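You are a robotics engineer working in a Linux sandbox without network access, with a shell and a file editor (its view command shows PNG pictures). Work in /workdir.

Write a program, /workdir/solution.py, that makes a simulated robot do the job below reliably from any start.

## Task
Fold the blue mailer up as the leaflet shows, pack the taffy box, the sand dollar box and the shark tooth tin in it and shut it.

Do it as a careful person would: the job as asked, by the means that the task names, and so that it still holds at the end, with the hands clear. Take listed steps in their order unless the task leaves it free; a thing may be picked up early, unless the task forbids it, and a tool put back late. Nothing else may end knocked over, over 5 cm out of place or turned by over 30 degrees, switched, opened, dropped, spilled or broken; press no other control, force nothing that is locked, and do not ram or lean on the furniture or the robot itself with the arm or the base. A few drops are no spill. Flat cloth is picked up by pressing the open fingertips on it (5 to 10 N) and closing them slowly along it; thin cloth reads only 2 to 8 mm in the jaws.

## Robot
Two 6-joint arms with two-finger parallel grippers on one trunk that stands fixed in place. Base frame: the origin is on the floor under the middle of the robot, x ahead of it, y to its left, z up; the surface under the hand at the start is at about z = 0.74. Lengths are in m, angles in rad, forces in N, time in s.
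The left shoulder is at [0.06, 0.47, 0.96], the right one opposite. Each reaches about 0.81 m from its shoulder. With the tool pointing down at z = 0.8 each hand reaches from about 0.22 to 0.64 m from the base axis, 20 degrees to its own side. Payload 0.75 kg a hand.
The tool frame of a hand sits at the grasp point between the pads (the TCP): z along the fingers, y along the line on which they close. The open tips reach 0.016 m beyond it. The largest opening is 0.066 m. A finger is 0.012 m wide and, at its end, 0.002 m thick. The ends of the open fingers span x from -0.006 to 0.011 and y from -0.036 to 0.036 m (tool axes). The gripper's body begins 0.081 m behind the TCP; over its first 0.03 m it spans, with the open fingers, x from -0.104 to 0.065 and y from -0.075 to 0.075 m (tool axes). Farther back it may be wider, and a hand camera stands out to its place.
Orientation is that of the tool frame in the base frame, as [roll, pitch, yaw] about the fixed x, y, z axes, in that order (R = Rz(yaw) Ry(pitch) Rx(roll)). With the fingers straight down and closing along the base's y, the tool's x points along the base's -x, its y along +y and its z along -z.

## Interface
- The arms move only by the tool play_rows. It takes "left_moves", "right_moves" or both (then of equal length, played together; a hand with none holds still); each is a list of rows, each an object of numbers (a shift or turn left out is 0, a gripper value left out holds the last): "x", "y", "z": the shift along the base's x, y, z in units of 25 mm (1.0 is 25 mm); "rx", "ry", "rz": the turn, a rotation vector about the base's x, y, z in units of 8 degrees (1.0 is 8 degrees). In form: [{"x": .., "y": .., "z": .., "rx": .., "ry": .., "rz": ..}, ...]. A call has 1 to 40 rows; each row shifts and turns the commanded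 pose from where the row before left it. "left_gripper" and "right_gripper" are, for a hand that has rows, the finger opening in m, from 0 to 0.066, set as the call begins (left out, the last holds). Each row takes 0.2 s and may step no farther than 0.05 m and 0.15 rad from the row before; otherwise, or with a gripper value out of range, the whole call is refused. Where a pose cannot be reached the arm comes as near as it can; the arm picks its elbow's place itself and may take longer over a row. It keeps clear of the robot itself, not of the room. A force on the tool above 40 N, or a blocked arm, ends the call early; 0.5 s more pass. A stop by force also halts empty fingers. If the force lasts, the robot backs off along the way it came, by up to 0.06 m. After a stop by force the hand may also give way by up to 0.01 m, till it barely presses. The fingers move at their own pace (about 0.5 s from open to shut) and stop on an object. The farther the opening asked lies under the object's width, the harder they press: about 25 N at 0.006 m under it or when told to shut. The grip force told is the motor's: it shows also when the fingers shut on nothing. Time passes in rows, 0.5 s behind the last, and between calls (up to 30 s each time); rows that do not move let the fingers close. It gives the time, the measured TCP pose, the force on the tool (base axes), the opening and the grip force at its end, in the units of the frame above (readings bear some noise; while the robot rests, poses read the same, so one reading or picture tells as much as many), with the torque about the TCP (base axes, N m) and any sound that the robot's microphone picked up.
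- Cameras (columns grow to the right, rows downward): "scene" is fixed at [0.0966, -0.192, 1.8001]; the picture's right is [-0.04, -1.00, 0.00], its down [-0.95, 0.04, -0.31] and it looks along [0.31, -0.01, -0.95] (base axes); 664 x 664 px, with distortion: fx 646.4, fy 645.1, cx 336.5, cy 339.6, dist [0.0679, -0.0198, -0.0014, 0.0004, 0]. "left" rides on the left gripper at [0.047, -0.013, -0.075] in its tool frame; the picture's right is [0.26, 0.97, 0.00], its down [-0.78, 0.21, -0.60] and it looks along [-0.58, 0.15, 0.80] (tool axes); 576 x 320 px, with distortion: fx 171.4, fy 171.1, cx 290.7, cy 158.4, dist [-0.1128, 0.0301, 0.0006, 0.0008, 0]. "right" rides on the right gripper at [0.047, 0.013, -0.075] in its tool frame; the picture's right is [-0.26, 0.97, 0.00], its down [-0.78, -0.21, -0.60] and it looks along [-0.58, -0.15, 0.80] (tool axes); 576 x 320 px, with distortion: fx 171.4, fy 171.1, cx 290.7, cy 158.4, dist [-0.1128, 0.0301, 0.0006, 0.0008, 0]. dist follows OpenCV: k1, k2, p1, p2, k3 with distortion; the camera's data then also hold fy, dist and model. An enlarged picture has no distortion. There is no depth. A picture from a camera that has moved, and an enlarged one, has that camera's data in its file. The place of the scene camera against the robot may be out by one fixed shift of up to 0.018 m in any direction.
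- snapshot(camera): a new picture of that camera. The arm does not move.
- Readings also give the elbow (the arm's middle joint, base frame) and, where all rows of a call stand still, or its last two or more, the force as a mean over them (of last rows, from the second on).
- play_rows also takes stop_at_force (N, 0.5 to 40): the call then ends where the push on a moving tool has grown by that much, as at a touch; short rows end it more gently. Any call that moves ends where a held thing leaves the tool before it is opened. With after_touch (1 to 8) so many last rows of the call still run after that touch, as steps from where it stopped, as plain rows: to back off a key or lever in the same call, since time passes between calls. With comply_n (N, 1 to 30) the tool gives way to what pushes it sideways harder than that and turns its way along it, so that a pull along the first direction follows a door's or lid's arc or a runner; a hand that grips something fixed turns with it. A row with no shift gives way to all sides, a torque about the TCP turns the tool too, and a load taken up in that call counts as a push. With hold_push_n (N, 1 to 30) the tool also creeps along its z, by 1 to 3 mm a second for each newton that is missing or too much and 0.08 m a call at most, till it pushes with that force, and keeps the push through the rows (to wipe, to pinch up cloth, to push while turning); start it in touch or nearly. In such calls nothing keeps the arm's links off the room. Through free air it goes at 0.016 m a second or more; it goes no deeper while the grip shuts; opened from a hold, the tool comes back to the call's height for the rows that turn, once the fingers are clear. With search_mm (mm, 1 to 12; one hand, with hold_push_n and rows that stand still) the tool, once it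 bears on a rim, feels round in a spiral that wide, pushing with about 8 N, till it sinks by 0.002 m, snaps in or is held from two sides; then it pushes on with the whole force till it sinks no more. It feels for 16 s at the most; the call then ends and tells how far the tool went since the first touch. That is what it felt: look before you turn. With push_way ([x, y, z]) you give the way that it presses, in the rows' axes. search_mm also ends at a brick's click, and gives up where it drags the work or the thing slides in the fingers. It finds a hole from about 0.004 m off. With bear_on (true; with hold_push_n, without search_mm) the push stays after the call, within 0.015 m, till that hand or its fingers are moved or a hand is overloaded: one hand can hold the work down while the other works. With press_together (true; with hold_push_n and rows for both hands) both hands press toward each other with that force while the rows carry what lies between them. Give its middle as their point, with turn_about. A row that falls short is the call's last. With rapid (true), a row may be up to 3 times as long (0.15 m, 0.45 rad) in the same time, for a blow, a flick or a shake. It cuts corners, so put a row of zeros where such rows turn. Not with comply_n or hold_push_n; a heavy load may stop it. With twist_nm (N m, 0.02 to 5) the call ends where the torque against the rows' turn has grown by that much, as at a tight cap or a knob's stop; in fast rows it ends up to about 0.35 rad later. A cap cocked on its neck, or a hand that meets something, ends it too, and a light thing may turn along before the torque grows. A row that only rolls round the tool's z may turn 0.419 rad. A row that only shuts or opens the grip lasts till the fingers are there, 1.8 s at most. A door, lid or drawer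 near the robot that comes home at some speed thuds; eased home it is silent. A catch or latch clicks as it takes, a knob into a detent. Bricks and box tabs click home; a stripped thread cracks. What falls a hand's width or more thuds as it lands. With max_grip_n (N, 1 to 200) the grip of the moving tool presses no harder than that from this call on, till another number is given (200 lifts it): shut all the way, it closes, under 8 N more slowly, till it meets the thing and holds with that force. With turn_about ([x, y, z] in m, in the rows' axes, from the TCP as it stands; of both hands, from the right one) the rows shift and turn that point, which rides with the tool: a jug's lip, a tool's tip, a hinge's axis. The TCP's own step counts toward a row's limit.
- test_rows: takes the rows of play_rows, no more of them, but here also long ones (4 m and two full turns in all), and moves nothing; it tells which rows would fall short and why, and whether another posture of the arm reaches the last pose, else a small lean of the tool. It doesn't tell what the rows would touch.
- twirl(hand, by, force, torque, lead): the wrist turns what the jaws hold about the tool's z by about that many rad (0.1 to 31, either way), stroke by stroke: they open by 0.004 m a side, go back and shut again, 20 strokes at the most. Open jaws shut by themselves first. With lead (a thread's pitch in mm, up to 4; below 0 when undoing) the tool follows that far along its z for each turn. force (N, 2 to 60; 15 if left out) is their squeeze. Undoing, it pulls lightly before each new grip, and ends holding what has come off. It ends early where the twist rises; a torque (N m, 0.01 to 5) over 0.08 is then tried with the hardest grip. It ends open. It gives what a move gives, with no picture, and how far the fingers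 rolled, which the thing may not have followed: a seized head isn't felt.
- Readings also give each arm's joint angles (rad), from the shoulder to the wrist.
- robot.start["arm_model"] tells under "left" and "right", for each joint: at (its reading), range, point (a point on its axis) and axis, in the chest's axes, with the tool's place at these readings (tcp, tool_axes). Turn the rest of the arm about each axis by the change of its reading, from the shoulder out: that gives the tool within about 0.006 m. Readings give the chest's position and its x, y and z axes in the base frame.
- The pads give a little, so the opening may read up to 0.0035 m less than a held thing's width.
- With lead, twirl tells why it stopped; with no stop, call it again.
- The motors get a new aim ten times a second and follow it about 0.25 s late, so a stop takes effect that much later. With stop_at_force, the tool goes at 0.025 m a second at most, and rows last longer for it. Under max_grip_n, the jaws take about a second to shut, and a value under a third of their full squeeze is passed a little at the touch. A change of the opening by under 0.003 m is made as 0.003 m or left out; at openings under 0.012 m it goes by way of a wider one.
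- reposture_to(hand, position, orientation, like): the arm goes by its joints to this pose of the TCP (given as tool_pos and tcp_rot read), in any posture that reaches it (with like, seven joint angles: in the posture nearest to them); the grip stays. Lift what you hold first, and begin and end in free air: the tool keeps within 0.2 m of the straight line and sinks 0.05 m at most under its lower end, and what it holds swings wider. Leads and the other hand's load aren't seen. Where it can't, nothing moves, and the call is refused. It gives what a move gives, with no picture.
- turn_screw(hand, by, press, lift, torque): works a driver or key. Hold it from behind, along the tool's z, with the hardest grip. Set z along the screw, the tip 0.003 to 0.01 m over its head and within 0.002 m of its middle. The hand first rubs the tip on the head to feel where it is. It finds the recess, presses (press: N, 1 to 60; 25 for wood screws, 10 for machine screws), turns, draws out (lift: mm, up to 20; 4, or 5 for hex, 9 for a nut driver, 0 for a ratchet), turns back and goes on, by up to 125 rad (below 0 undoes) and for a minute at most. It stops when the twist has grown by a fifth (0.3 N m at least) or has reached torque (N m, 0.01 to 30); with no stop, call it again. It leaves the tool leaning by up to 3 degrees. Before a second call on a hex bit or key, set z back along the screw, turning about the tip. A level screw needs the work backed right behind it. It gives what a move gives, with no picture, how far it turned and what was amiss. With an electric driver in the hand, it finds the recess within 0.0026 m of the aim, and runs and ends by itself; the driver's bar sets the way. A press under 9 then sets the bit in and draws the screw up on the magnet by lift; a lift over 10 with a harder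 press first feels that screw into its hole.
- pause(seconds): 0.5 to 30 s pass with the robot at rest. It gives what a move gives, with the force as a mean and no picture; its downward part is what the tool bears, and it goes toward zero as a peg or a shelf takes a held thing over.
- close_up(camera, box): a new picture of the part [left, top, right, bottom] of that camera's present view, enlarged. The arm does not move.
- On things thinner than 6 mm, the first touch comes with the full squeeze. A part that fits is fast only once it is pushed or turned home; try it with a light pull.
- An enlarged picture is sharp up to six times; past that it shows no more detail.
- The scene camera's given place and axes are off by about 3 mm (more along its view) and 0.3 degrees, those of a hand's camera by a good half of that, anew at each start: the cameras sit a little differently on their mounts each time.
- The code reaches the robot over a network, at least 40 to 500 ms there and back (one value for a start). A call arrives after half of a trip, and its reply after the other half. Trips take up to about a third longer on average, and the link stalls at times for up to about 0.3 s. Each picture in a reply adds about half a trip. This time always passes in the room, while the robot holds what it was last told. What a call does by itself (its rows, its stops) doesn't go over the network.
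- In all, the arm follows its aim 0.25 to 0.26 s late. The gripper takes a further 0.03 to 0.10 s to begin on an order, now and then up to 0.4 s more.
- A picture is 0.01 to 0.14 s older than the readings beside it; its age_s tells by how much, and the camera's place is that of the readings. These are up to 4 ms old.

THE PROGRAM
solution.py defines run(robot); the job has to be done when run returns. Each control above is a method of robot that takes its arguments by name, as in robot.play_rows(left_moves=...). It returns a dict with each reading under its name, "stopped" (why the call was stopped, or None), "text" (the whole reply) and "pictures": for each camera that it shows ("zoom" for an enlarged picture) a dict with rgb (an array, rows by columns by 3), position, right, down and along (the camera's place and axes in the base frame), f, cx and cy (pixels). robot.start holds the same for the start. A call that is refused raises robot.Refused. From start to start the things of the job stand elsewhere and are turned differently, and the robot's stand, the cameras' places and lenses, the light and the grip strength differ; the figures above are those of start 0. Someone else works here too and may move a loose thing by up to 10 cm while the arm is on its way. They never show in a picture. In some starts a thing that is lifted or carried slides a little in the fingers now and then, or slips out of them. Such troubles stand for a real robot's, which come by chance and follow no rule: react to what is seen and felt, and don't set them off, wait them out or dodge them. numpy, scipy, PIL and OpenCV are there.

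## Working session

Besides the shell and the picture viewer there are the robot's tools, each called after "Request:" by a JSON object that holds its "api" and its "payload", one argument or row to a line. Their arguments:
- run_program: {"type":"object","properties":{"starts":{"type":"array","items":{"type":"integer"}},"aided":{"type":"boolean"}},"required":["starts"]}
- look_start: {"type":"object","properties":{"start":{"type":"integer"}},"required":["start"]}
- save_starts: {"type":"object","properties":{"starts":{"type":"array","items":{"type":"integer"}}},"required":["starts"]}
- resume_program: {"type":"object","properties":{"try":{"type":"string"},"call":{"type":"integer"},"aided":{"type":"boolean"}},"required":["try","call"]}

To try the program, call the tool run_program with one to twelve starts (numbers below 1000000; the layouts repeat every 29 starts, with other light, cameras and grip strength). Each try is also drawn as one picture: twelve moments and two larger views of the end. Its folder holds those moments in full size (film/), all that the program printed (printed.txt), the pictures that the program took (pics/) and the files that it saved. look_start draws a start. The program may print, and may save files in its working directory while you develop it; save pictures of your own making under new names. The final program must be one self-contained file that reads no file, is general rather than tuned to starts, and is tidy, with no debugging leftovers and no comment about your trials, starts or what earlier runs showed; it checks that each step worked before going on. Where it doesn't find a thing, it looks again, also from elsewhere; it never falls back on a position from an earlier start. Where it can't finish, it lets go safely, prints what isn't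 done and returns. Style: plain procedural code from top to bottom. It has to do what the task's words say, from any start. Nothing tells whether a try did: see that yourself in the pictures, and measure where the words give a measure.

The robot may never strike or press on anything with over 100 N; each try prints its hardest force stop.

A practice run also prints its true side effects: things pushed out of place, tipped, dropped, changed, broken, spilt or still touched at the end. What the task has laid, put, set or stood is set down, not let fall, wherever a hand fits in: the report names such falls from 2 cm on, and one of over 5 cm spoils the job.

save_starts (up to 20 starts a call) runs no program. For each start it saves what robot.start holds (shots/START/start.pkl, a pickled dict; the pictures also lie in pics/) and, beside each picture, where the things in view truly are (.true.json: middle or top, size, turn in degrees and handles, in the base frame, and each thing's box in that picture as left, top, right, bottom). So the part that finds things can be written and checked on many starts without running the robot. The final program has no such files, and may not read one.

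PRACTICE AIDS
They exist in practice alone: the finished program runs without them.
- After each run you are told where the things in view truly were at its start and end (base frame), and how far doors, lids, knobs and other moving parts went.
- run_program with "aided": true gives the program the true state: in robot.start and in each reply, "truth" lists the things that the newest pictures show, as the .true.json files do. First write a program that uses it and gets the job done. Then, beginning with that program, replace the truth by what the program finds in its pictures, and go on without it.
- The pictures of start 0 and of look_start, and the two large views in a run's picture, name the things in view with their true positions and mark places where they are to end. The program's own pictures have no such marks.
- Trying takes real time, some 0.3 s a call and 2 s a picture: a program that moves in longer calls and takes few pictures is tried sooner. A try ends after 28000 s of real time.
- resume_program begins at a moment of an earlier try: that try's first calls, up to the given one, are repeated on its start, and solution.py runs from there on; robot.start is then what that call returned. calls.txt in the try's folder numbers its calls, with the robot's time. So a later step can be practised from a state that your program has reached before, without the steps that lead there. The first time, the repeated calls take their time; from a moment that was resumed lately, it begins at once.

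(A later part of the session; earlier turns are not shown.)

Request:
{"api": "run_program", "payload": {
  "starts": [3000,3001,3002,3003,3004,3005,3006,3007,3008,3009],
  "aided": false
}}

```text
start 3000: the program ran to its end; ended at 1179 s after 606 calls; force stops 0; side effects: none; picture: runs/065_start3000/film.png
truly, at the start (base frame, m): blue mailer middle [0.328, 0.069, 0.741], turned -97.0 degrees; taffy box middle [0.41, 0.367, 0.748], turned 46.0 degrees; blue mailer inside top [0.332, 0.068, 0.743], turned -97.0 degrees; sand dollar box middle [0.44, -0.159, 0.748], turned -157.0 degrees; shark tooth tin middle [0.289, -0.241, 0.748], turned -163.0 degrees; blue mailer right inner wall middle [0.305, -0.111, 0.741], turned to -0.0 degrees (shut 90.0, open 0.0); blue mailer right wall top middle [0.309, -0.08, 0.741], turned to -0.0 degrees (shut 90.0, open 0.0); blue mailer right outer wall middle [0.313, -0.048, 0.741], turned to -0.0 degrees (shut 90.0, open 0.0); blue mailer right back ear middle [0.393, -0.048, 0.741], turned to 0.0 degrees (shut 90.0, open 0.0); blue mailer right front ear middle [0.236, -0.027, 0.741], turned to -0.0 degrees (shut 90.0, open 0.0); blue mailer right lid wing middle [0.474, -0.049, 0.741], turned to 0.0 degrees (shut 90.0, open 0.0); blue mailer left wall top middle [0.347, 0.218, 0.741], turned to -0.0 degrees (shut 90.0, open 0.0); blue mailer left inner wall middle [0.351, 0.249, 0.741], turned to -0.0 degrees (shut 90.0, open 0.0); blue mailer left outer wall middle [0.343, 0.186, 0.741], turned to -0.0 degrees (shut 90.0, open 0.0); blue mailer left back ear middle [0.42, 0.165, 0.741], turned to 0.0 degrees (shut 90.0, open 0.0); blue mailer left front ear middle [0.263, 0.186, 0.741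], turned to -0.0 degrees (shut 90.0, open 0.0)
truly, at the end (base frame, m): blue mailer middle [0.392, -0.001, 0.741], turned -90.0 degrees; blue mailer left wall top middle [0.393, 0.084, 0.799], turned to 91.4 degrees (shut 90.0, open 0.0); blue mailer right wall top middle [0.392, -0.086, 0.799], turned to 94.7 degrees (shut 90.0, open 0.0); blue mailer left outer wall middle [0.393, 0.088, 0.771], turned to 89.5 degrees (shut 90.0, open 0.0); blue mailer right outer wall middle [0.392, -0.089, 0.771], turned to 89.5 degrees (shut 90.0, open 0.0); blue mailer left front ear middle [0.364, 0.084, 0.769], turned to 89.4 degrees (shut 90.0, open 0.0); blue mailer left inner wall middle [0.393, 0.08, 0.771], turned to 87.9 degrees (shut 90.0, open 0.0); blue mailer left lid wing middle [0.394, 0.074, 0.776], turned to 96.3 degrees (shut 90.0, open 0.0); blue mailer right inner wall middle [0.392, -0.082, 0.771], turned to 84.6 degrees (shut 90.0, open 0.0); blue mailer right lid wing middle [0.393, -0.075, 0.776], turned to 99.3 degrees (shut 90.0, open 0.0); blue mailer lid middle [0.393, -0.001, 0.797], turned to 91.5 degrees (shut 90.0, open 0.0); blue mailer front wall middle [0.341, -0.001, 0.77], turned to 89.3 degrees (shut 90.0, open 0.0); blue mailer tuck flap middle [0.344, -0.001, 0.77], turned to 88.1 degrees (shut 90.0, open 0.0); blue mailer back wall middle [0.443, -0.001, 0.771], turned to 91.1 degrees (shut 90.0, open 0.0); leaflet middle [0.71, -0.281, 0.873], turned -96.0 degrees
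truly, parts that move: blue mailer right inner wall turns from 90 (shut) to 0 (open) degrees: -0 at the start, -0.1 to 109.9 on the way, 84.6 at the end; blue mailer right wall top turns from 90 (shut) to 0 (open) degrees: -0 at the start, -0 to 98.3 on the way, 94.7 at the end; blue mailer right outer wall turns from 90 (shut) to 0 (open) degrees: -0 at the start, -0 to 90 on the way, 89.5 at the end; blue mailer right back ear turns from 90 (shut) to 0 (open) degrees: 0 at the start, -30.2 to 153.2 on the way, 89.5 at the end; blue mailer right front ear turns from 90 (shut) to 0 (open) degrees: -0 at the start, -30.8 to 158.7 on the way, 89.4 at the end; blue mailer right lid wing turns from 90 (shut) to 0 (open) degrees: 0 at the start, 0 to 172 on the way, 99.3 at the end; blue mailer left wall top turns from 90 (shut) to 0 (open) degrees: -0 at the start, -0 to 98.4 on the way, 91.4 at the end; blue mailer left inner wall turns from 90 (shut) to 0 (open) degrees: -0 at the start, -0.1 to 110 on the way, 87.9 at the end

start 3001: the program ran to its end; ended at 996 s after 634 calls; force stops 0; side effects: none; picture: runs/065_start3001/film.png
truly, at the start (base frame, m): blue mailer middle [0.304, 0.137, 0.741], turned -115.0 degrees; taffy box middle [0.648, 0.216, 0.748], turned 113.0 degrees; blue mailer inside top [0.307, 0.135, 0.743], turned -115.0 degrees; sand dollar box middle [0.426, -0.175, 0.748], turned 61.0 degrees; shark tooth tin middle [0.254, -0.239, 0.748], turned 165.0 degrees; blue mailer back wall middle [0.377, 0.103, 0.741], turned to -0.0 degrees (shut 90.0, open 0.0); blue mailer front wall middle [0.231, 0.17, 0.741], turned to 0.0 degrees (shut 90.0, open 0.0); blue mailer left outer wall middle [0.353, 0.243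, 0.741], turned to -0.0 degrees (shut 90.0, open 0.0); blue mailer left back ear middle [0.421, 0.201, 0.741], turned to 0.0 degrees (shut 90.0, open 0.0); blue mailer left front ear middle [0.277, 0.267, 0.741], turned to -0.0 degrees (shut 90.0, open 0.0); blue mailer left wall top middle [0.367, 0.273, 0.741], turned to -0.0 degrees (shut 90.0, open 0.0); blue mailer right outer wall middle [0.254, 0.03, 0.741], turned to -0.0 degrees (shut 90.0, open 0.0); blue mailer right back ear middle [0.33, 0.006, 0.741], turned to 0.0 degrees (shut 90.0, open 0.0); blue mailer right lid wing middle [0.407, -0.019, 0.741], turned to 0.0 degrees (shut 90.0, open 0.0); blue mailer left inner wall middle [0.38, 0.301, 0.741], turned to -0.0 degrees (shut 90.0, open 0.0); blue mailer lid middle [0.448, 0.07, 0.741], turned to -0.0 degrees (shut 90.0, open 0.0)
truly, at the end (base frame, m): blue mailer middle [0.387, 0.0, 0.741], turned -91.0 degrees; blue mailer left wall top middle [0.389, 0.085, 0.799], turned to 93.6 degrees (shut 90.0, open 0.0); blue mailer right wall top middle [0.385, -0.085, 0.799], turned to 94.3 degrees (shut 90.0, open 0.0); blue mailer left outer wall middle [0.389, 0.088, 0.771], turned to 89.5 degrees (shut 90.0, open 0.0); blue mailer left inner wall middle [0.389, 0.081, 0.771], turned to 85.7 degrees (shut 90.0, open 0.0); blue mailer left lid wing middle [0.39, 0.075, 0.776], turned to 95.9 degrees (shut 90.0, open 0.0); blue mailer right outer wall middle [0.385, -0.089, 0.771], turned to 89.5 degrees (shut 90.0, open 0.0); blue mailer right inner wall middle [0.385, -0.081, 0.771], turned to 85.0 degrees (shut 90.0, open 0.0); blue mailer right front ear middle [0.356, -0.085, 0.769], turned to 89.4 degrees (shut 90.0, open 0.0); blue mailer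 right lid wing middle [0.387, -0.074, 0.776], turned to 98.8 degrees (shut 90.0, open 0.0); blue mailer lid middle [0.388, 0.0, 0.797], turned to 91.5 degrees (shut 90.0, open 0.0); blue mailer front wall middle [0.335, 0.001, 0.77], turned to 89.3 degrees (shut 90.0, open 0.0); blue mailer tuck flap middle [0.338, 0.001, 0.769], turned to 88.0 degrees (shut 90.0, open 0.0); blue mailer back wall middle [0.438, -0.001, 0.771], turned to 91.1 degrees (shut 90.0, open 0.0); leaflet middle [0.705, -0.304, 0.873], turned -89.0 degrees
truly, parts that move: blue mailer back wall turns from 90 (shut) to 0 (open) degrees: -0 at the start, -0 to 147.6 on the way, 91.1 at the end; blue mailer front wall turns from 90 (shut) to 0 (open) degrees: 0 at the start, 0 to 149.4 on the way, 89.3 at the end; blue mailer left outer wall turns from 90 (shut) to 0 (open) degrees: -0 at the start, -0 to 90 on the way, 89.5 at the end; blue mailer left back ear turns from 90 (shut) to 0 (open) degrees: 0 at the start, -30.5 to 153.5 on the way, 89.5 at the end; blue mailer left front ear turns from 90 (shut) to 0 (open) degrees: -0 at the start, -38.4 to 157.3 on the way, 89.4 at the end; blue mailer left wall top turns from 90 (shut) to 0 (open) degrees: -0 at the start, -0.8 to 96.6 on the way, 93.6 at the end; blue mailer right outer wall turns from 90 (shut) to 0 (open) degrees: -0 at the start, -0 to 90.4 on the way, 89.5 at the end; blue mailer right back ear turns from 90 (shut) to 0 (open) degrees: 0 at the start, -30.5 to 151.1 on the way, 89.4 at the end
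setting the shark tooth tin aside: shark tooth tin is not in the fingers

start 3002: the program ran to its end; ended at 1316 s after 817 calls; force stops 0; side effects: dollar box on the floor; dollar box was dropped, not set down; sand dollar box was let fall 70 cm into its place; picture: runs/065_start3002/film.png
truly, at the start (base frame, m): blue mailer middle [0.354, 0.026, 0.741], turned -38.0 degrees; taffy box middle [0.326, 0.311, 0.748], turned -83.0 degrees; blue mailer inside top [0.356, 0.029, 0.743], turned -38.0 degrees; sand dollar box middle [0.502, -0.181, 0.748], turned -9.0 degrees; shark tooth tin middle [0.64, -0.259, 0.748], turned 79.0 degrees; blue mailer front wall middle [0.305, -0.037, 0.741], turned to 0.0 degrees (shut 90.0, open 0.0); blue mailer left outer wall middle [0.261, 0.098, 0.741], turned to -0.0 degrees (shut 90.0, open 0.0); blue mailer left wall top middle [0.235, 0.118, 0.741], turned to -0.0 degrees (shut 90.0, open 0.0); blue mailer left inner wall middle [0.21, 0.137, 0.741], turned to -0.0 degrees (shut 90.0, open 0.0); blue mailer left back ear middle [0.317, 0.155, 0.741], turned to 0.0 degrees (shut 90.0, open 0.0); blue mailer right front ear middle [0.39, -0.102, 0.741], turned to -0.0 degrees (shut 90.0, open 0.0); blue mailer left front ear middle [0.22, 0.03, 0.741], turned to -0.0 degrees (shut 90.0, open 0.0); blue mailer back wall middle [0.403, 0.09, 0.741], turned to -0.0 degrees (shut 90.0, open 0.0); blue mailer left lid wing middle [0.374, 0.213, 0.741], turned to 0.0 degrees (shut 90.0, open 0.0); blue mailer right outer wall middle [0.447, -0.046, 0.741], turned to -0.0 degrees (shut 90.0, open 0.0); blue mailer right wall top middle [0.472, -0.065, 0.741], turned to -0.0 degrees (shut 90.0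, open 0.0)
truly, at the end (base frame, m): blue mailer middle [0.393, 0.004, 0.741], turned -89.0 degrees; taffy box middle [0.391, 0.007, 0.751], turned 92.0 degrees; blue mailer inside top [0.397, 0.004, 0.743], turned -89.0 degrees; shark tooth tin middle [0.64, -0.259, 0.748], turned 79.0 degrees; blue mailer left lid wing middle [0.448, 0.079, 0.854], turned to 96.9 degrees (shut 90.0, open 0.0); blue mailer right lid wing middle [0.45, -0.069, 0.854], turned to 99.8 degrees (shut 90.0, open 0.0); blue mailer left wall top middle [0.392, 0.089, 0.799], turned to 94.8 degrees (shut 90.0, open 0.0); blue mailer right wall top middle [0.394, -0.081, 0.799], turned to 94.0 degrees (shut 90.0, open 0.0); blue mailer left outer wall middle [0.392, 0.093, 0.771], turned to 89.5 degrees (shut 90.0, open 0.0); blue mailer right outer wall middle [0.394, -0.084, 0.771], turned to 89.5 degrees (shut 90.0, open 0.0); blue mailer left inner wall middle [0.392, 0.085, 0.771], turned to 84.5 degrees (shut 90.0, open 0.0); blue mailer tuck flap middle [0.475, 0.005, 0.91], turned to 59.7 degrees (shut 90.0, open 0.0); blue mailer right inner wall middle [0.394, -0.077, 0.771], turned to 85.2 degrees (shut 90.0, open 0.0); blue mailer right back ear middle [0.424, -0.081, 0.77], turned to 89.4 degrees (shut 90.0, open 0.0); blue mailer lid middle [0.468, 0.005, 0.844], turned to -24.8 degrees (shut 90.0, open 0.0); blue mailer back wall middle [0.445, 0.005, 0.771], turned to 88.8 degrees (shut 90.0, open 0.0)
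truly, parts that move: blue mailer front wall turns from 90 (shut) to 0 (open) degrees: 0 at the start, 0 to 147.1 on the way, 89.3 at the end; blue mailer left outer wall turns from 90 (shut) to 0 (open) degrees: -0 at the start, -0 to 90.2 on the way, 89.5 at the end; blue mailer left wall top turns from 90 (shut) to 0 (open) degrees: -0 at the start, -0 to 95 on the way, 94.8 at the end; blue mailer left inner wall turns from 90 (shut) to 0 (open) degrees: -0 at the start, -0 to 110.4 on the way, 84.5 at the end; blue mailer left back ear turns from 90 (shut) to 0 (open) degrees: 0 at the start, -25.5 to 149.6 on the way, 89.4 at the end; blue mailer right front ear turns from 90 (shut) to 0 (open) degrees: -0 at the start, -28.3 to 158 on the way, 89.4 at the end; blue mailer left front ear turns from 90 (shut) to 0 (open) degrees: -0 at the start, -28.3 to 157 on the way, 89.4 at the end; blue mailer back wall turns from 90 (shut) to 0 (open) degrees: -0 at the start, -0 to 145.6 on the way, 88.8 at the end
setting the sand dollar box aside: sand dollar box is not on the table
setting the sand dollar box aside: sand dollar box is not on the table
setting the sand dollar box aside: sand dollar box is not on the table
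packing the sand dollar box: sand dollar box is not on the table
Not done: packing the sand dollar box and the steps after it

start 3003: the program ran to its end; ended at 1208 s after 623 calls; force stops 0; side effects: none; picture: runs/065_start3003/film.png
truly, at the start (base frame, m): blue mailer middle [0.371, -0.011, 0.741], turned -85.0 degrees; taffy box middle [0.487, 0.23, 0.748], turned 107.0 degrees; blue mailer inside top [0.375, -0.011, 0.743], turned -85.0 degrees; sand dollar box middle [0.391, -0.309, 0.748], turned -140.0 degrees; shark tooth tin middle [0.523, -0.211, 0.748], turned 101.0 degrees; blue mailer right inner wall middle [0.387, -0.192, 0.741], turned to -0.0 degrees (shut 90.0, open 0.0); blue mailer right wall top middle [0.384, -0.16, 0.741], turned to -0.0 degrees (shut 90.0, open 0.0); blue mailer right outer wall middle [0.381, -0.128, 0.741], turned to -0.0 degrees (shut 90.0, open 0.0); blue mailer right front ear middle [0.302, -0.125, 0.741], turned to -0.0 degrees (shut 90.0, open 0.0); blue mailer right back ear middle [0.459, -0.112, 0.741], turned to 0.0 degrees (shut 90.0, open 0.0); blue mailer left outer wall middle [0.362, 0.106, 0.741], turned to -0.0 degrees (shut 90.0, open 0.0); blue mailer left wall top middle [0.359, 0.138, 0.741], turned to -0.0 degrees (shut 90.0, open 0.0); blue mailer left front ear middle [0.284, 0.089, 0.741], turned to -0.0 degrees (shut 90.0, open 0.0); blue mailer left inner wall middle [0.356, 0.17, 0.741], turned to -0.0 degrees (shut 90.0, open 0.0); blue mailer left back ear middle [0.441, 0.103, 0.741], turned to 0.0 degrees (shut 90.0, open 0.0); blue mailer front wall middle [0.292, -0.018, 0.741], turned to 0.0 degrees (shut 90.0, open 0.0)
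truly, at the end (base frame, m): blue mailer right wall top middle [0.388, -0.087, 0.799], turned to 94.9 degrees (shut 90.0, open 0.0); blue mailer left wall top middle [0.415, 0.082, 0.799], turned to 94.7 degrees (shut 90.0, open 0.0); blue mailer right outer wall middle [0.388, -0.09, 0.771], turned to 89.5 degrees (shut 90.0, open 0.0); blue mailer left outer wall middle [0.415, 0.085, 0.771], turned to 89.5 degrees (shut 90.0, open 0.0); blue mailer right lid wing middle [0.391, -0.075, 0.776], turned to 99.7 degrees (shut 90.0, open 0.0); blue mailer left inner wall middle [0.414, 0.078, 0.771], turned to 84.6 degrees (shut 90.0, open 0.0); blue mailer lid middle [0.402, -0.003, 0.797], turned to 91.5 degrees (shut 90.0, open 0.0); blue mailer back wall middle [0.452, -0.011, 0.771], turned to 91.1 degrees (shut 90.0, open 0.0); blue mailer front wall middle [0.35, 0.005, 0.77], turned to 89.3 degrees (shut 90.0, open 0.0); blue mailer tuck flap middle [0.353, 0.005, 0.77], turned to 88.1 degrees (shut 90.0, open 0.0); leaflet middle [0.708, -0.421, 0.873], turned -89.0 degrees
truly, parts that move: blue mailer right inner wall turns from 90 (shut) to 0 (open) degrees: -0 at the start, -0.1 to 110.6 on the way, 84.3 at the end; blue mailer right wall top turns from 90 (shut) to 0 (open) degrees: -0 at the start, -0.9 to 98.3 on the way, 94.9 at the end; blue mailer right outer wall turns from 90 (shut) to 0 (open) degrees: -0 at the start, -0 to 90 on the way, 89.5 at the end; blue mailer right front ear turns from 90 (shut) to 0 (open) degrees: -0 at the start, -27.4 to 156.2 on the way, 89.4 at the end; blue mailer right back ear turns from 90 (shut) to 0 (open) degrees: 0 at the start, -36 to 153 on the way, 89.5 at the end; blue mailer left outer wall turns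 from 90 (shut) to 0 (open) degrees: -0 at the start, -0 to 90.3 on the way, 89.5 at the end; blue mailer left wall top turns from 90 (shut) to 0 (open) degrees: -0 at the start, -0.1 to 98.4 on the way, 94.7 at the end; blue mailer left front ear turns from 90 (shut) to 0 (open) degrees: -0 at the start, -27.4 to 155.7 on the way, 89.4 at the end

start 3004: the program ran to its end; ended at 1008 s after 622 calls; force stops 0; side effects: none; picture: runs/065_start3004/film.png
truly, at the start (base frame, m): blue mailer middle [0.405, 0.081, 0.741], turned -64.0 degrees; taffy box middle [0.714, 0.308, 0.748], turned -40.0 degrees; blue mailer inside top [0.409, 0.083, 0.743], turned -64.0 degrees; sand dollar box middle [0.415, -0.226, 0.748], turned -131.0 degrees; shark tooth tin middle [0.33, -0.15, 0.748], turned 108.0 degrees; blue mailer left outer wall middle [0.354, 0.187, 0.741], turned to -0.0 degrees (shut 90.0, open 0.0); blue mailer left wall top middle [0.339, 0.216, 0.741], turned to -0.0 degrees (shut 90.0, open 0.0); blue mailer left back ear middle [0.429, 0.213, 0.741], turned to 0.0 degrees (shut 90.0, open 0.0); blue mailer left front ear middle [0.287, 0.143, 0.741], turned to -0.0 degrees (shut 90.0, open 0.0); blue mailer left inner wall middle [0.326, 0.244, 0.741], turned to -0.0 degrees (shut 90.0, open 0.0); blue mailer back wall middle [0.478, 0.117, 0.741], turned to -0.0 degrees (shut 90.0, open 0.0); blue mailer front wall middle [0.333, 0.046, 0.741], turned to 0.0 degrees (shut 90.0, open 0.0); blue mailer left lid wing middle [0.506, 0.24, 0.741], turned to 0.0 degrees (shut 90.0, open 0.0); blue mailer lid middle [0.549, 0.152, 0.741], turned to -0.0 degrees (shut 90.0, open 0.0); blue mailer right front ear middle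 [0.382, -0.05, 0.741], turned to -0.0 degrees (shut 90.0, open 0.0); blue mailer right outer wall middle [0.457, -0.024, 0.741], turned to -0.0 degrees (shut 90.0, open 0.0)
truly, at the end (base frame, m): blue mailer middle [0.385, 0.01, 0.742], turned -91.0 degrees; blue mailer left wall top middle [0.386, 0.096, 0.8], turned to 87.6 degrees (shut 90.0, open 0.0); blue mailer right wall top middle [0.384, -0.075, 0.799], turned to 94.9 degrees (shut 90.0, open 0.0); blue mailer left outer wall middle [0.386, 0.099, 0.771], turned to 89.5 degrees (shut 90.0, open 0.0); blue mailer left inner wall middle [0.385, 0.092, 0.772], turned to 91.7 degrees (shut 90.0, open 0.0); blue mailer left lid wing middle [0.387, 0.086, 0.776], turned to 94.7 degrees (shut 90.0, open 0.0); blue mailer right outer wall middle [0.384, -0.078, 0.771], turned to 89.5 degrees (shut 90.0, open 0.0); blue mailer right inner wall middle [0.384, -0.071, 0.771], turned to 84.3 degrees (shut 90.0, open 0.0); blue mailer right lid wing middle [0.385, -0.063, 0.776], turned to 98.8 degrees (shut 90.0, open 0.0); blue mailer lid middle [0.385, 0.01, 0.797], turned to 91.5 degrees (shut 90.0, open 0.0); blue mailer front wall middle [0.333, 0.011, 0.77], turned to 89.3 degrees (shut 90.0, open 0.0); blue mailer tuck flap middle [0.336, 0.011, 0.769], turned to 88.1 degrees (shut 90.0, open 0.0); blue mailer back wall middle [0.436, 0.01, 0.771], turned to 91.1 degrees (shut 90.0, open 0.0); leaflet middle [0.71, -0.281, 0.873], turned -99.0 degrees
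truly, parts that move: blue mailer left outer wall turns from 90 (shut) to 0 (open) degrees: -0 at the start, -0 to 90 on the way, 89.5 at the end; blue mailer left wall top turns from 90 (shut) to 0 (open) degrees: -0 at the start, -0 to 97.1 on the way, 87.6 at the end; blue mailer left back ear turns from 90 (shut) to 0 (open) degrees: 0 at the start, -30.5 to 154.9 on the way, 89.5 at the end; blue mailer left front ear turns from 90 (shut) to 0 (open) degrees: -0 at the start, -34.2 to 156.5 on the way, 89.4 at the end; blue mailer left inner wall turns from 90 (shut) to 0 (open) degrees: -0 at the start, -0 to 110.2 on the way, 91.7 at the end; blue mailer back wall turns from 90 (shut) to 0 (open) degrees: -0 at the start, -0 to 147.6 on the way, 91.1 at the end; blue mailer front wall turns from 90 (shut) to 0 (open) degrees: 0 at the start, 0 to 148.4 on the way, 89.3 at the end; blue mailer left lid wing turns from 90 (shut) to 0 (open) degrees: 0 at the start, -27.7 to 165.8 on the way, 94.7 at the end
packing the shark tooth tin: stopped in row 1 (right hand): the held thing left the tool; the commanded pose is now the measured one

start 3005: the program ran to its end; ended at 1051 s after 677 calls; force stops 1, the hardest at 40 N; side effects: none; picture: runs/065_start3005/film.png
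truly, at the start (base frame, m): blue mailer middle [0.316, -0.068, 0.741], turned -102.0 degrees; taffy box middle [0.525, 0.178, 0.748], turned 147.0 degrees; blue mailer inside top [0.32, -0.069, 0.743], turned -102.0 degrees; sand dollar box middle [0.64, -0.143, 0.748], turned 126.0 degrees; shark tooth tin middle [0.401, -0.276, 0.748], turned 128.0 degrees; blue mailer left wall top middle [0.348, 0.078, 0.741], turned to -0.0 degrees (shut 90.0, open 0.0); blue mailer left inner wall middle [0.354, 0.109, 0.741], turned to -0.0 degrees (shut 90.0, open 0.0); blue mailer left outer wall middle [0.341, 0.047, 0.741], turned to -0.0 degrees (shut 90.0, open 0.0); blue mailer left front ear middle [0.261, 0.054, 0.741], turned to -0.0 degrees (shut 90.0, open 0.0); blue mailer left back ear middle [0.416, 0.02, 0.741], turned to 0.0 degrees (shut 90.0, open 0.0); blue mailer right back ear middle [0.37, -0.19, 0.741], turned to 0.0 degrees (shut 90.0, open 0.0); blue mailer right lid wing middle [0.451, -0.198, 0.741], turned to 0.0 degrees (shut 90.0, open 0.0); blue mailer right inner wall middle [0.277, -0.245, 0.741], turned to -0.0 degrees (shut 90.0, open 0.0); blue mailer right wall top middle [0.284, -0.215, 0.741], turned to -0.0 degrees (shut 90.0, open 0.0); blue mailer front wall middle [0.237, -0.051, 0.741], turned to 0.0 degrees (shut 90.0, open 0.0); blue mailer left lid wing middle [0.493, -0.007, 0.741], turned to 0.0 degrees (shut 90.0, open 0.0)
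truly, at the end (base frame, m): blue mailer middle [0.31, 0.17, 0.741], turned -59.0 degrees; taffy box middle [0.314, 0.17, 0.751], turned -58.0 degrees; blue mailer inside top [0.314, 0.172, 0.743], turned -59.0 degrees; sand dollar box middle [0.299, 0.193, 0.767], turned 34.0 degrees; shark tooth tin middle [0.329, 0.15, 0.767], turned 44.0 degrees; blue mailer tuck flap middle [0.329, 0.181, 0.908], turned to 65.1 degrees (shut 90.0, open 0.0); blue mailer lid middle [0.351, 0.195, 0.849], turned to 2.3 degrees (shut 90.0, open 0.0); blue mailer left lid wing middle [0.294, 0.249, 0.848], turned to 91.4 degrees (shut 90.0, open 0.0); blue mailer right lid wing middle [0.375, 0.115, 0.849], turned to 79.2 degrees (shut 90.0, open 0.0); blue mailer left wall top middle [0.267, 0.243, 0.799], turned to 94.6 degrees (shut 90.0, open 0.0); blue mailer back wall middle [0.354, 0.196, 0.771], turned to 90.9 degrees (shut 90.0, open 0.0); blue mailer left inner wall middle [0.268, 0.24, 0.771], turned to 84.7 degrees (shut 90.0, open 0.0); blue mailer left outer wall middle [0.265, 0.246, 0.771], turned to 89.6 degrees (shut 90.0, open 0.0); blue mailer right wall top middle [0.354, 0.097, 0.799], turned to 94.0 degrees (shut 90.0, open 0.0); blue mailer right inner wall middle [0.352, 0.1, 0.771], turned to 85.2 degrees (shut 90.0, open 0.0); blue mailer front wall middle [0.266, 0.144, 0.77], turned to 90.0 degrees (shut 90.0, open 0.0)
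truly, parts that move: blue mailer left wall top turns from 90 (shut) to 0 (open) degrees: -0 at the start, -0 to 98.6 on the way, 94.6 at the end; blue mailer left inner wall turns from 90 (shut) to 0 (open) degrees: -0 at the start, -0.1 to 110.7 on the way, 84.7 at the end; blue mailer left outer wall turns from 90 (shut) to 0 (open) degrees: -0 at the start, -0 to 90.4 on the way, 89.6 at the end; blue mailer left front ear turns from 90 (shut) to 0 (open) degrees: -0 at the start, -32.3 to 159.8 on the way, 89.4 at the end; blue mailer left back ear turns from 90 (shut) to 0 (open) degrees: 0 at the start, -47.3 to 152.4 on the way, 89.5 at the end; blue mailer right back ear turns from 90 (shut) to 0 (open) degrees: 0 at the start, -47.3 to 152.2 on the way, 89.5 at the end; blue mailer right lid wing turns from 90 (shut) to 0 (open) degrees: 0 at the start, 0 to 172 on the way, 79.2 at the end; blue mailer right inner wall turns from 90 (shut) to 0 (open) degrees: -0 at the start, -0.1 to 111.1 on the way, 85.2 at the end
setting the sand dollar box aside: sand dollar box is not in the fingers
shutting the lid: the mailer has moved
shutting the lid: the mailer has moved
shutting the lid: the mailer has moved
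shutting the lid: the mailer has moved
shutting the lid: stopped in row 3 (right hand): the force on the tool passed its limit at 40 N (the readings are from after the stop); the commanded pose is now the measured one
Not done: shutting the lid and the steps after it

start 3006: the program ran to its end; ended at 973 s after 639 calls; force stops 0; side effects: none; picture: runs/065_start3006/film.png
truly, at the start (base frame, m): blue mailer middle [0.369, 0.104, 0.741], turned -120.0 degrees; taffy box middle [0.547, 0.343, 0.748], turned -79.0 degrees; blue mailer inside top [0.373, 0.102, 0.743], turned -120.0 degrees; sand dollar box middle [0.492, -0.155, 0.748], turned -179.0 degrees; shark tooth tin middle [0.496, -0.276, 0.748], turned -71.0 degrees; blue mailer left front ear middle [0.354, 0.236, 0.741], turned to -0.0 degrees (shut 90.0, open 0.0); blue mailer left outer wall middle [0.427, 0.206, 0.741], turned to -0.0 degrees (shut 90.0, open 0.0); blue mailer left wall top middle [0.443, 0.234, 0.741], turned to -0.0 degrees (shut 90.0, open 0.0); blue mailer front wall middle [0.3, 0.144, 0.741], turned to 0.0 degrees (shut 90.0, open 0.0); blue mailer left inner wall middle [0.459, 0.261, 0.741], turned to -0.0 degrees (shut 90.0, open 0.0); blue mailer left back ear middle [0.491, 0.158, 0.741], turned to 0.0 degrees (shut 90.0, open 0.0); blue mailer right inner wall middle [0.28, -0.054, 0.741], turned to -0.0 degrees (shut 90.0, open 0.0); blue mailer right wall top middle [0.295, -0.026, 0.741], turned to -0.0 degrees (shut 90.0, open 0.0); blue mailer right outer wall middle [0.311, 0.002, 0.741], turned to -0.0 degrees (shut 90.0, open 0.0); blue mailer back wall middle [0.439, 0.064, 0.741], turned to -0.0 degrees (shut 90.0, open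 0.0); blue mailer right back ear middle [0.385, -0.029, 0.741], turned to 0.0 degrees (shut 90.0, open 0.0)
truly, at the end (base frame, m): blue mailer middle [0.396, 0.007, 0.741], turned -90.0 degrees; blue mailer left wall top middle [0.396, 0.092, 0.8], turned to 84.0 degrees (shut 90.0, open 0.0); blue mailer right wall top middle [0.396, -0.078, 0.799], turned to 92.4 degrees (shut 90.0, open 0.0); blue mailer left outer wall middle [0.396, 0.095, 0.771], turned to 89.5 degrees (shut 90.0, open 0.0); blue mailer left inner wall middle [0.396, 0.088, 0.772], turned to 95.2 degrees (shut 90.0, open 0.0); blue mailer left front ear middle [0.367, 0.092, 0.769], turned to 89.4 degrees (shut 90.0, open 0.0); blue mailer left lid wing middle [0.397, 0.082, 0.776], turned to 95.0 degrees (shut 90.0, open 0.0); blue mailer right outer wall middle [0.396, -0.082, 0.771], turned to 89.5 degrees (shut 90.0, open 0.0); blue mailer right front ear middle [0.367, -0.078, 0.769], turned to 89.4 degrees (shut 90.0, open 0.0); blue mailer right inner wall middle [0.396, -0.075, 0.771], turned to 86.9 degrees (shut 90.0, open 0.0); blue mailer right lid wing middle [0.397, -0.067, 0.776], turned to 98.6 degrees (shut 90.0, open 0.0); blue mailer lid middle [0.396, 0.007, 0.797], turned to 91.5 degrees (shut 90.0, open 0.0); blue mailer front wall middle [0.344, 0.007, 0.77], turned to 89.3 degrees (shut 90.0, open 0.0); blue mailer tuck flap middle [0.347, 0.007, 0.769], turned to 88.1 degrees (shut 90.0, open 0.0); blue mailer back wall middle [0.447, 0.007, 0.771], turned to 91.1 degrees (shut 90.0, open 0.0); leaflet middle [0.746, -0.251, 0.873], turned -93.0 degrees
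truly, parts that move: blue mailer left front ear turns from 90 (shut) to 0 (open) degrees: -0 at the start, -34.8 to 155.1 on the way, 89.4 at the end; blue mailer left outer wall turns from 90 (shut) to 0 (open) degrees: -0 at the start, -0 to 90 on the way, 89.5 at the end; blue mailer left wall top turns from 90 (shut) to 0 (open) degrees: -0 at the start, -0 to 97.9 on the way, 84 at the end; blue mailer front wall turns from 90 (shut) to 0 (open) degrees: 0 at the start, 0 to 148.5 on the way, 89.3 at the end; blue mailer left inner wall turns from 90 (shut) to 0 (open) degrees: -0 at the start, -0 to 110.3 on the way, 95.2 at the end; blue mailer left back ear turns from 90 (shut) to 0 (open) degrees: 0 at the start, -33 to 155.5 on the way, 89.5 at the end; blue mailer right inner wall turns from 90 (shut) to 0 (open) degrees: -0 at the start, -0 to 100.9 on the way, 86.9 at the end; blue mailer right wall top turns from 90 (shut) to 0 (open) degrees: -0 at the start, -0 to 99.9 on the way, 92.4 at the end
setting the shark tooth tin aside: shark tooth tin is not in the fingers

start 3007: the program ran to its end; ended at 940 s after 583 calls; force stops 0; side effects: none; picture: runs/065_start3007/film.png
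truly, at the start (base frame, m): blue mailer middle [0.307, 0.006, 0.741], turned -78.0 degrees; taffy box middle [0.476, 0.253, 0.748], turned 133.0 degrees; blue mailer inside top [0.311, 0.007, 0.743], turned -78.0 degrees; sand dollar box middle [0.549, -0.234, 0.748], turned 77.0 degrees; shark tooth tin middle [0.441, -0.267, 0.748], turned -43.0 degrees; blue mailer right inner wall middle [0.346, -0.171, 0.741], turned to -0.0 degrees (shut 90.0, open 0.0); blue mailer right wall top middle [0.339, -0.14, 0.741], turned to -0.0 degrees (shut 90.0, open 0.0); blue mailer right outer wall middle [0.332, -0.109, 0.741], turned to -0.0 degrees (shut 90.0, open 0.0); blue mailer right back ear middle [0.407, -0.082, 0.741], turned to 0.0 degrees (shut 90.0, open 0.0); blue mailer right front ear middle [0.253, -0.115, 0.741], turned to -0.0 degrees (shut 90.0, open 0.0); blue mailer right lid wing middle [0.484, -0.056, 0.741], turned to 0.0 degrees (shut 90.0, open 0.0); blue mailer back wall middle [0.386, 0.023, 0.741], turned to -0.0 degrees (shut 90.0, open 0.0); blue mailer left outer wall middle [0.283, 0.121, 0.741], turned to -0.0 degrees (shut 90.0, open 0.0); blue mailer left wall top middle [0.276, 0.153, 0.741], turned to -0.0 degrees (shut 90.0, open 0.0); blue mailer left front ear middle [0.207, 0.095, 0.741], turned to -0.0 degrees (shut 90.0, open 0.0); blue mailer left back ear middle [0.362, 0.128, 0.741], turned to 0.0 degrees (shut 90.0, open 0.0)
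truly, at the end (base frame, m): blue mailer middle [0.391, 0.0, 0.742], turned -91.0 degrees; blue mailer left wall top middle [0.391, 0.085, 0.799], turned to 91.9 degrees (shut 90.0, open 0.0); blue mailer right wall top middle [0.39, -0.085, 0.799], turned to 94.9 degrees (shut 90.0, open 0.0); blue mailer left outer wall middle [0.391, 0.088, 0.771], turned to 89.5 degrees (shut 90.0, open 0.0); blue mailer right outer wall middle [0.39, -0.089, 0.771], turned to 89.5 degrees (shut 90.0, open 0.0); blue mailer left lid wing middle [0.392, 0.075, 0.776], turned to 93.9 degrees (shut 90.0, open 0.0); blue mailer left inner wall middle [0.391, 0.081, 0.771], turned to 87.3 degrees (shut 90.0, open 0.0); blue mailer left front ear middle [0.362, 0.085, 0.769], turned to 89.4 degrees (shut 90.0, open 0.0); blue mailer right inner wall middle [0.39, -0.082, 0.771], turned to 84.3 degrees (shut 90.0, open 0.0); blue mailer right lid wing middle [0.391, -0.074, 0.776], turned to 98.9 degrees (shut 90.0, open 0.0); blue mailer lid middle [0.391, 0.0, 0.797], turned to 91.5 degrees (shut 90.0, open 0.0); blue mailer front wall middle [0.339, 0.0, 0.77], turned to 89.3 degrees (shut 90.0, open 0.0); blue mailer tuck flap middle [0.342, 0.0, 0.769], turned to 88.1 degrees (shut 90.0, open 0.0); blue mailer back wall middle [0.442, -0.001, 0.771], turned to 91.1 degrees (shut 90.0, open 0.0); leaflet middle [0.75, -0.349, 0.873], turned -88.0 degrees
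truly, parts that move: blue mailer right inner wall turns from 90 (shut) to 0 (open) degrees: -0 at the start, -0.1 to 109.5 on the way, 84.3 at the end; blue mailer right wall top turns from 90 (shut) to 0 (open) degrees: -0 at the start, -0.7 to 99 on the way, 94.9 at the end; blue mailer right outer wall turns from 90 (shut) to 0 (open) degrees: -0 at the start, -0 to 90.4 on the way, 89.5 at the end; blue mailer right back ear turns from 90 (shut) to 0 (open) degrees: 0 at the start, -43.6 to 150.9 on the way, 89.4 at the end; blue mailer right front ear turns from 90 (shut) to 0 (open) degrees: -0 at the start, -33.4 to 158.8 on the way, 89.4 at the end; blue mailer right lid wing turns from 90 (shut) to 0 (open) degrees: 0 at the start, 0 to 172 on the way, 98.9 at the end; blue mailer back wall turns from 90 (shut) to 0 (open) degrees: -0 at the start, -0 to 150.7 on the way, 91.1 at the end; blue mailer left outer wall turns from 90 (shut) to 0 (open) degrees: -0 at the start, -0 to 90.3 on the way, 89.5 at the end

start 3008: the program ran to its end; ended at 1072 s after 652 calls; force stops 0; side effects: none; picture: runs/065_start3008/film.png
truly, at the start (base frame, m): blue mailer middle [0.264, -0.031, 0.741], turned -103.0 degrees; taffy box middle [0.466, 0.21, 0.748], turned 27.0 degrees; blue mailer inside top [0.268, -0.031, 0.743], turned -103.0 degrees; sand dollar box middle [0.434, -0.297, 0.748], turned 170.0 degrees; shark tooth tin middle [0.341, -0.385, 0.748], turned 59.0 degrees; blue mailer left back ear middle [0.364, 0.057, 0.741], turned to 0.0 degrees (shut 90.0, open 0.0); blue mailer left outer wall middle [0.289, 0.084, 0.741], turned to -0.0 degrees (shut 90.0, open 0.0); blue mailer left wall top middle [0.297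, 0.116, 0.741], turned to -0.0 degrees (shut 90.0, open 0.0); blue mailer left inner wall middle [0.304, 0.146, 0.741], turned to -0.0 degrees (shut 90.0, open 0.0); blue mailer left lid wing middle [0.441, 0.03, 0.741], turned to 0.0 degrees (shut 90.0, open 0.0); blue mailer back wall middle [0.342, -0.048, 0.741], turned to -0.0 degrees (shut 90.0, open 0.0); blue mailer left front ear middle [0.21, 0.092, 0.741], turned to -0.0 degrees (shut 90.0, open 0.0); blue mailer lid middle [0.419, -0.066, 0.741], turned to -0.0 degrees (shut 90.0, open 0.0); blue mailer front wall middle [0.185, -0.013, 0.741], turned to 0.0 degrees (shut 90.0, open 0.0); blue mailer right lid wing middle [0.398, -0.161, 0.741], turned to 0.0 degrees (shut 90.0, open 0.0); leaflet middle [0.639, -0.382, 0.873], turned -75.0 degrees
truly, at the end (base frame, m): blue mailer left wall top middle [0.403, 0.094, 0.799], turned to 91.3 degrees (shut 90.0, open 0.0); blue mailer right wall top middle [0.391, -0.076, 0.799], turned to 94.9 degrees (shut 90.0, open 0.0); blue mailer left outer wall middle [0.403, 0.097, 0.771], turned to 89.5 degrees (shut 90.0, open 0.0); blue mailer left inner wall middle [0.403, 0.09, 0.771], turned to 88.0 degrees (shut 90.0, open 0.0); blue mailer right outer wall middle [0.391, -0.079, 0.771], turned to 89.5 degrees (shut 90.0, open 0.0); blue mailer right inner wall middle [0.391, -0.072, 0.771], turned to 84.4 degrees (shut 90.0, open 0.0); blue mailer right lid wing middle [0.393, -0.065, 0.776], turned to 98.9 degrees (shut 90.0, open 0.0); blue mailer lid middle [0.398, 0.009, 0.797], turned to 91.5 degrees (shut 90.0, open 0.0); blue mailer front wall middle [0.345, 0.013, 0.77], turned to 89.3 degrees (shut 90.0, open 0.0); blue mailer tuck flap middle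 [0.348, 0.012, 0.77], turned to 88.1 degrees (shut 90.0, open 0.0); leaflet middle [0.665, -0.365, 0.873], turned -82.0 degrees; blue mailer back wall middle [0.448, 0.005, 0.771], turned to 91.1 degrees (shut 90.0, open 0.0)
truly, parts that move: blue mailer left back ear turns from 90 (shut) to 0 (open) degrees: 0 at the start, -48.3 to 154.2 on the way, 89.5 at the end; blue mailer left outer wall turns from 90 (shut) to 0 (open) degrees: -0 at the start, -0 to 90.4 on the way, 89.5 at the end; blue mailer left wall top turns from 90 (shut) to 0 (open) degrees: -0 at the start, -0 to 99.3 on the way, 91.3 at the end; blue mailer left inner wall turns from 90 (shut) to 0 (open) degrees: -0 at the start, -0 to 109.2 on the way, 88 at the end; blue mailer left lid wing turns from 90 (shut) to 0 (open) degrees: 0 at the start, -27.1 to 164.1 on the way, 94 at the end; blue mailer back wall turns from 90 (shut) to 0 (open) degrees: -0 at the start, -0 to 152 on the way, 91.1 at the end; blue mailer left front ear turns from 90 (shut) to 0 (open) degrees: -0 at the start, -42.2 to 158.9 on the way, 89.4 at the end; blue mailer lid turns from 90 (shut) to 0 (open) degrees: -0 at the start, -54.6 to 91.5 on the way, 91.5 at the end
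setting the taffy box aside: taffy box is not in the fingers
setting the taffy box aside: stopped in row 3 (left hand): the held thing left the tool; the commanded pose is now the measured one

start 3009: the program ran to its end; ended at 942 s after 597 calls; force stops 0; side effects: none; picture: runs/065_start3009/film.png
truly, at the start (base frame, m): blue mailer middle [0.377, -0.021, 0.741], turned -79.0 degrees; taffy box middle [0.64, 0.272, 0.748], turned -116.0 degrees; blue mailer inside top [0.381, -0.02, 0.743], turned -79.0 degrees; sand dollar box middle [0.467, -0.342, 0.748], turned 6.0 degrees; shark tooth tin middle [0.556, -0.302, 0.748], turned 54.0 degrees; blue mailer left outer wall middle [0.355, 0.094, 0.741], turned to -0.0 degrees (shut 90.0, open 0.0); blue mailer left wall top middle [0.349, 0.126, 0.741], turned to -0.0 degrees (shut 90.0, open 0.0); blue mailer left front ear middle [0.279, 0.069, 0.741], turned to -0.0 degrees (shut 90.0, open 0.0); blue mailer left inner wall middle [0.343, 0.157, 0.741], turned to -0.0 degrees (shut 90.0, open 0.0); blue mailer left back ear middle [0.434, 0.1, 0.741], turned to 0.0 degrees (shut 90.0, open 0.0); blue mailer front wall middle [0.299, -0.036, 0.741], turned to 0.0 degrees (shut 90.0, open 0.0); blue mailer back wall middle [0.457, -0.005, 0.741], turned to -0.0 degrees (shut 90.0, open 0.0); blue mailer right inner wall middle [0.412, -0.199, 0.741], turned to -0.0 degrees (shut 90.0, open 0.0); blue mailer right wall top middle [0.406, -0.168, 0.741], turned to -0.0 degrees (shut 90.0, open 0.0); blue mailer right front ear middle [0.32, -0.142, 0.741], turned to -0.0 degrees (shut 90.0, open 0.0); blue mailer right outer wall middle [0.4, -0.136, 0.741], turned to -0.0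 degrees (shut 90.0, open 0.0)
truly, at the end (base frame, m): blue mailer middle [0.394, -0.008, 0.742], turned -91.0 degrees; blue mailer right wall top middle [0.392, -0.093, 0.799], turned to 95.0 degrees (shut 90.0, open 0.0); blue mailer left wall top middle [0.395, 0.077, 0.799], turned to 91.7 degrees (shut 90.0, open 0.0); blue mailer right outer wall middle [0.392, -0.097, 0.771], turned to 89.5 degrees (shut 90.0, open 0.0); blue mailer left outer wall middle [0.395, 0.08, 0.771], turned to 89.5 degrees (shut 90.0, open 0.0); blue mailer right inner wall middle [0.392, -0.089, 0.771], turned to 84.3 degrees (shut 90.0, open 0.0); blue mailer right lid wing middle [0.393, -0.082, 0.777], turned to 98.6 degrees (shut 90.0, open 0.0); blue mailer right front ear middle [0.363, -0.093, 0.769], turned to 89.4 degrees (shut 90.0, open 0.0); blue mailer left front ear middle [0.366, 0.078, 0.769], turned to 89.4 degrees (shut 90.0, open 0.0); blue mailer left inner wall middle [0.395, 0.073, 0.771], turned to 87.5 degrees (shut 90.0, open 0.0); blue mailer left lid wing middle [0.396, 0.067, 0.777], turned to 96.3 degrees (shut 90.0, open 0.0); blue mailer lid middle [0.394, -0.008, 0.798], turned to 90.8 degrees (shut 90.0, open 0.0); blue mailer back wall middle [0.444, -0.009, 0.771], turned to 91.1 degrees (shut 90.0, open 0.0); blue mailer tuck flap middle [0.345, -0.007, 0.771], turned to 88.8 degrees (shut 90.0, open 0.0); blue mailer front wall middle [0.342, -0.007, 0.77], turned to 89.3 degrees (shut 90.0, open 0.0); leaflet middle [0.743, -0.34, 0.873], turned -89.0 degrees
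truly, parts that move: blue mailer left outer wall turns from 90 (shut) to 0 (open) degrees: -0 at the start, -0 to 90.3 on the way, 89.5 at the end; blue mailer left wall top turns from 90 (shut) to 0 (open) degrees: -0 at the start, -0 to 97.8 on the way, 91.7 at the end; blue mailer left front ear turns from 90 (shut) to 0 (open) degrees: -0 at the start, -28.4 to 157.7 on the way, 89.4 at the end; blue mailer left inner wall turns from 90 (shut) to 0 (open) degrees: -0 at the start, -0 to 109.3 on the way, 87.5 at the end; blue mailer left back ear turns from 90 (shut) to 0 (open) degrees: 0 at the start, -37.3 to 150.8 on the way, 89.4 at the end; blue mailer front wall turns from 90 (shut) to 0 (open) degrees: 0 at the start, 0 to 147.1 on the way, 89.3 at the end; blue mailer back wall turns from 90 (shut) to 0 (open) degrees: -0 at the start, -0 to 149.2 on the way, 91.1 at the end; blue mailer right inner wall turns from 90 (shut) to 0 (open) degrees: -0 at the start, -0 to 110 on the way, 84.3 at the end
```

```bash
cd /workdir
ls runs/065_start3002/pics/*.png | xargs -n1 basename | sed -n '28,60p' | tr '\n' ' '; sed -n '70,125p' runs/065_start3002/calls.txt | awk '{printf "%s:%s:%s ",$1,$2,substr($4,1,5)}'
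```

```text
086_right.png 092_left.png 105_left.png 111_right.png 124_right.png 129_left.png 130_right.png 133_left.png 134_right.png 138_left.png 139_right.png 140_zoom.png 143_left.png 144_right.png 148_left.png 149_right.png 152_left.png 153_right.png 157_left.png 158_right.png 159_zoom.png 162_left.png 163_right.png 164_zoom.png 168_left.png 169_right.png 172_left.png 173_right.png 176_left.png 177_right.png 178_zoom.png 182_left.png 183_right.png 70:103.7:snaps 71:108.8:play_ 72:115.0:play_ 73:116.4:pause 74:116.8:snaps 75:118.3:play_ 76:119.8:play_ 77:123.5:play_ 78:125.0:play_ 79:130.1:play_ 80:131.2:play_ 81:132.7:play_ 82:134.0:play_ 83:135.5:play_ 84:136.9:pause 85:137.2:snaps 86:141.3:play_ 87:143.8:play_ 88:145.1:pause 89:145.5:snaps 90:146.9:play_ 91:148.6:play_ 92:151.7:play_ 93:153.2:play_ 94:156.5:play_ 95:157.6:play_ 96:159.1:play_ 97:160.4:play_ 98:161.8:play_ 99:163.2:pause 100:163.5:snaps 101:167.8:play_ 102:170.5:play_ 103:171.8:pause 104:172.2:snaps 105:172.8:snaps 106:174.9:play_ 107:176.3:pause 108:176.7:snaps 109:177.2:snaps 110:179.3:play_ 111:180.7:pause 112:181.1:snaps 113:181.7:snaps 114:182.2:close 115:186.4:play_ 116:187.8:pause 117:188.3:snaps 118:188.9:snaps 119:191.0:play_ 120:192.4:pause 121:192.8:snaps 122:193.3:snaps 123:195.5:play_ 124:196.9:pause 125:197.2:snaps 
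```

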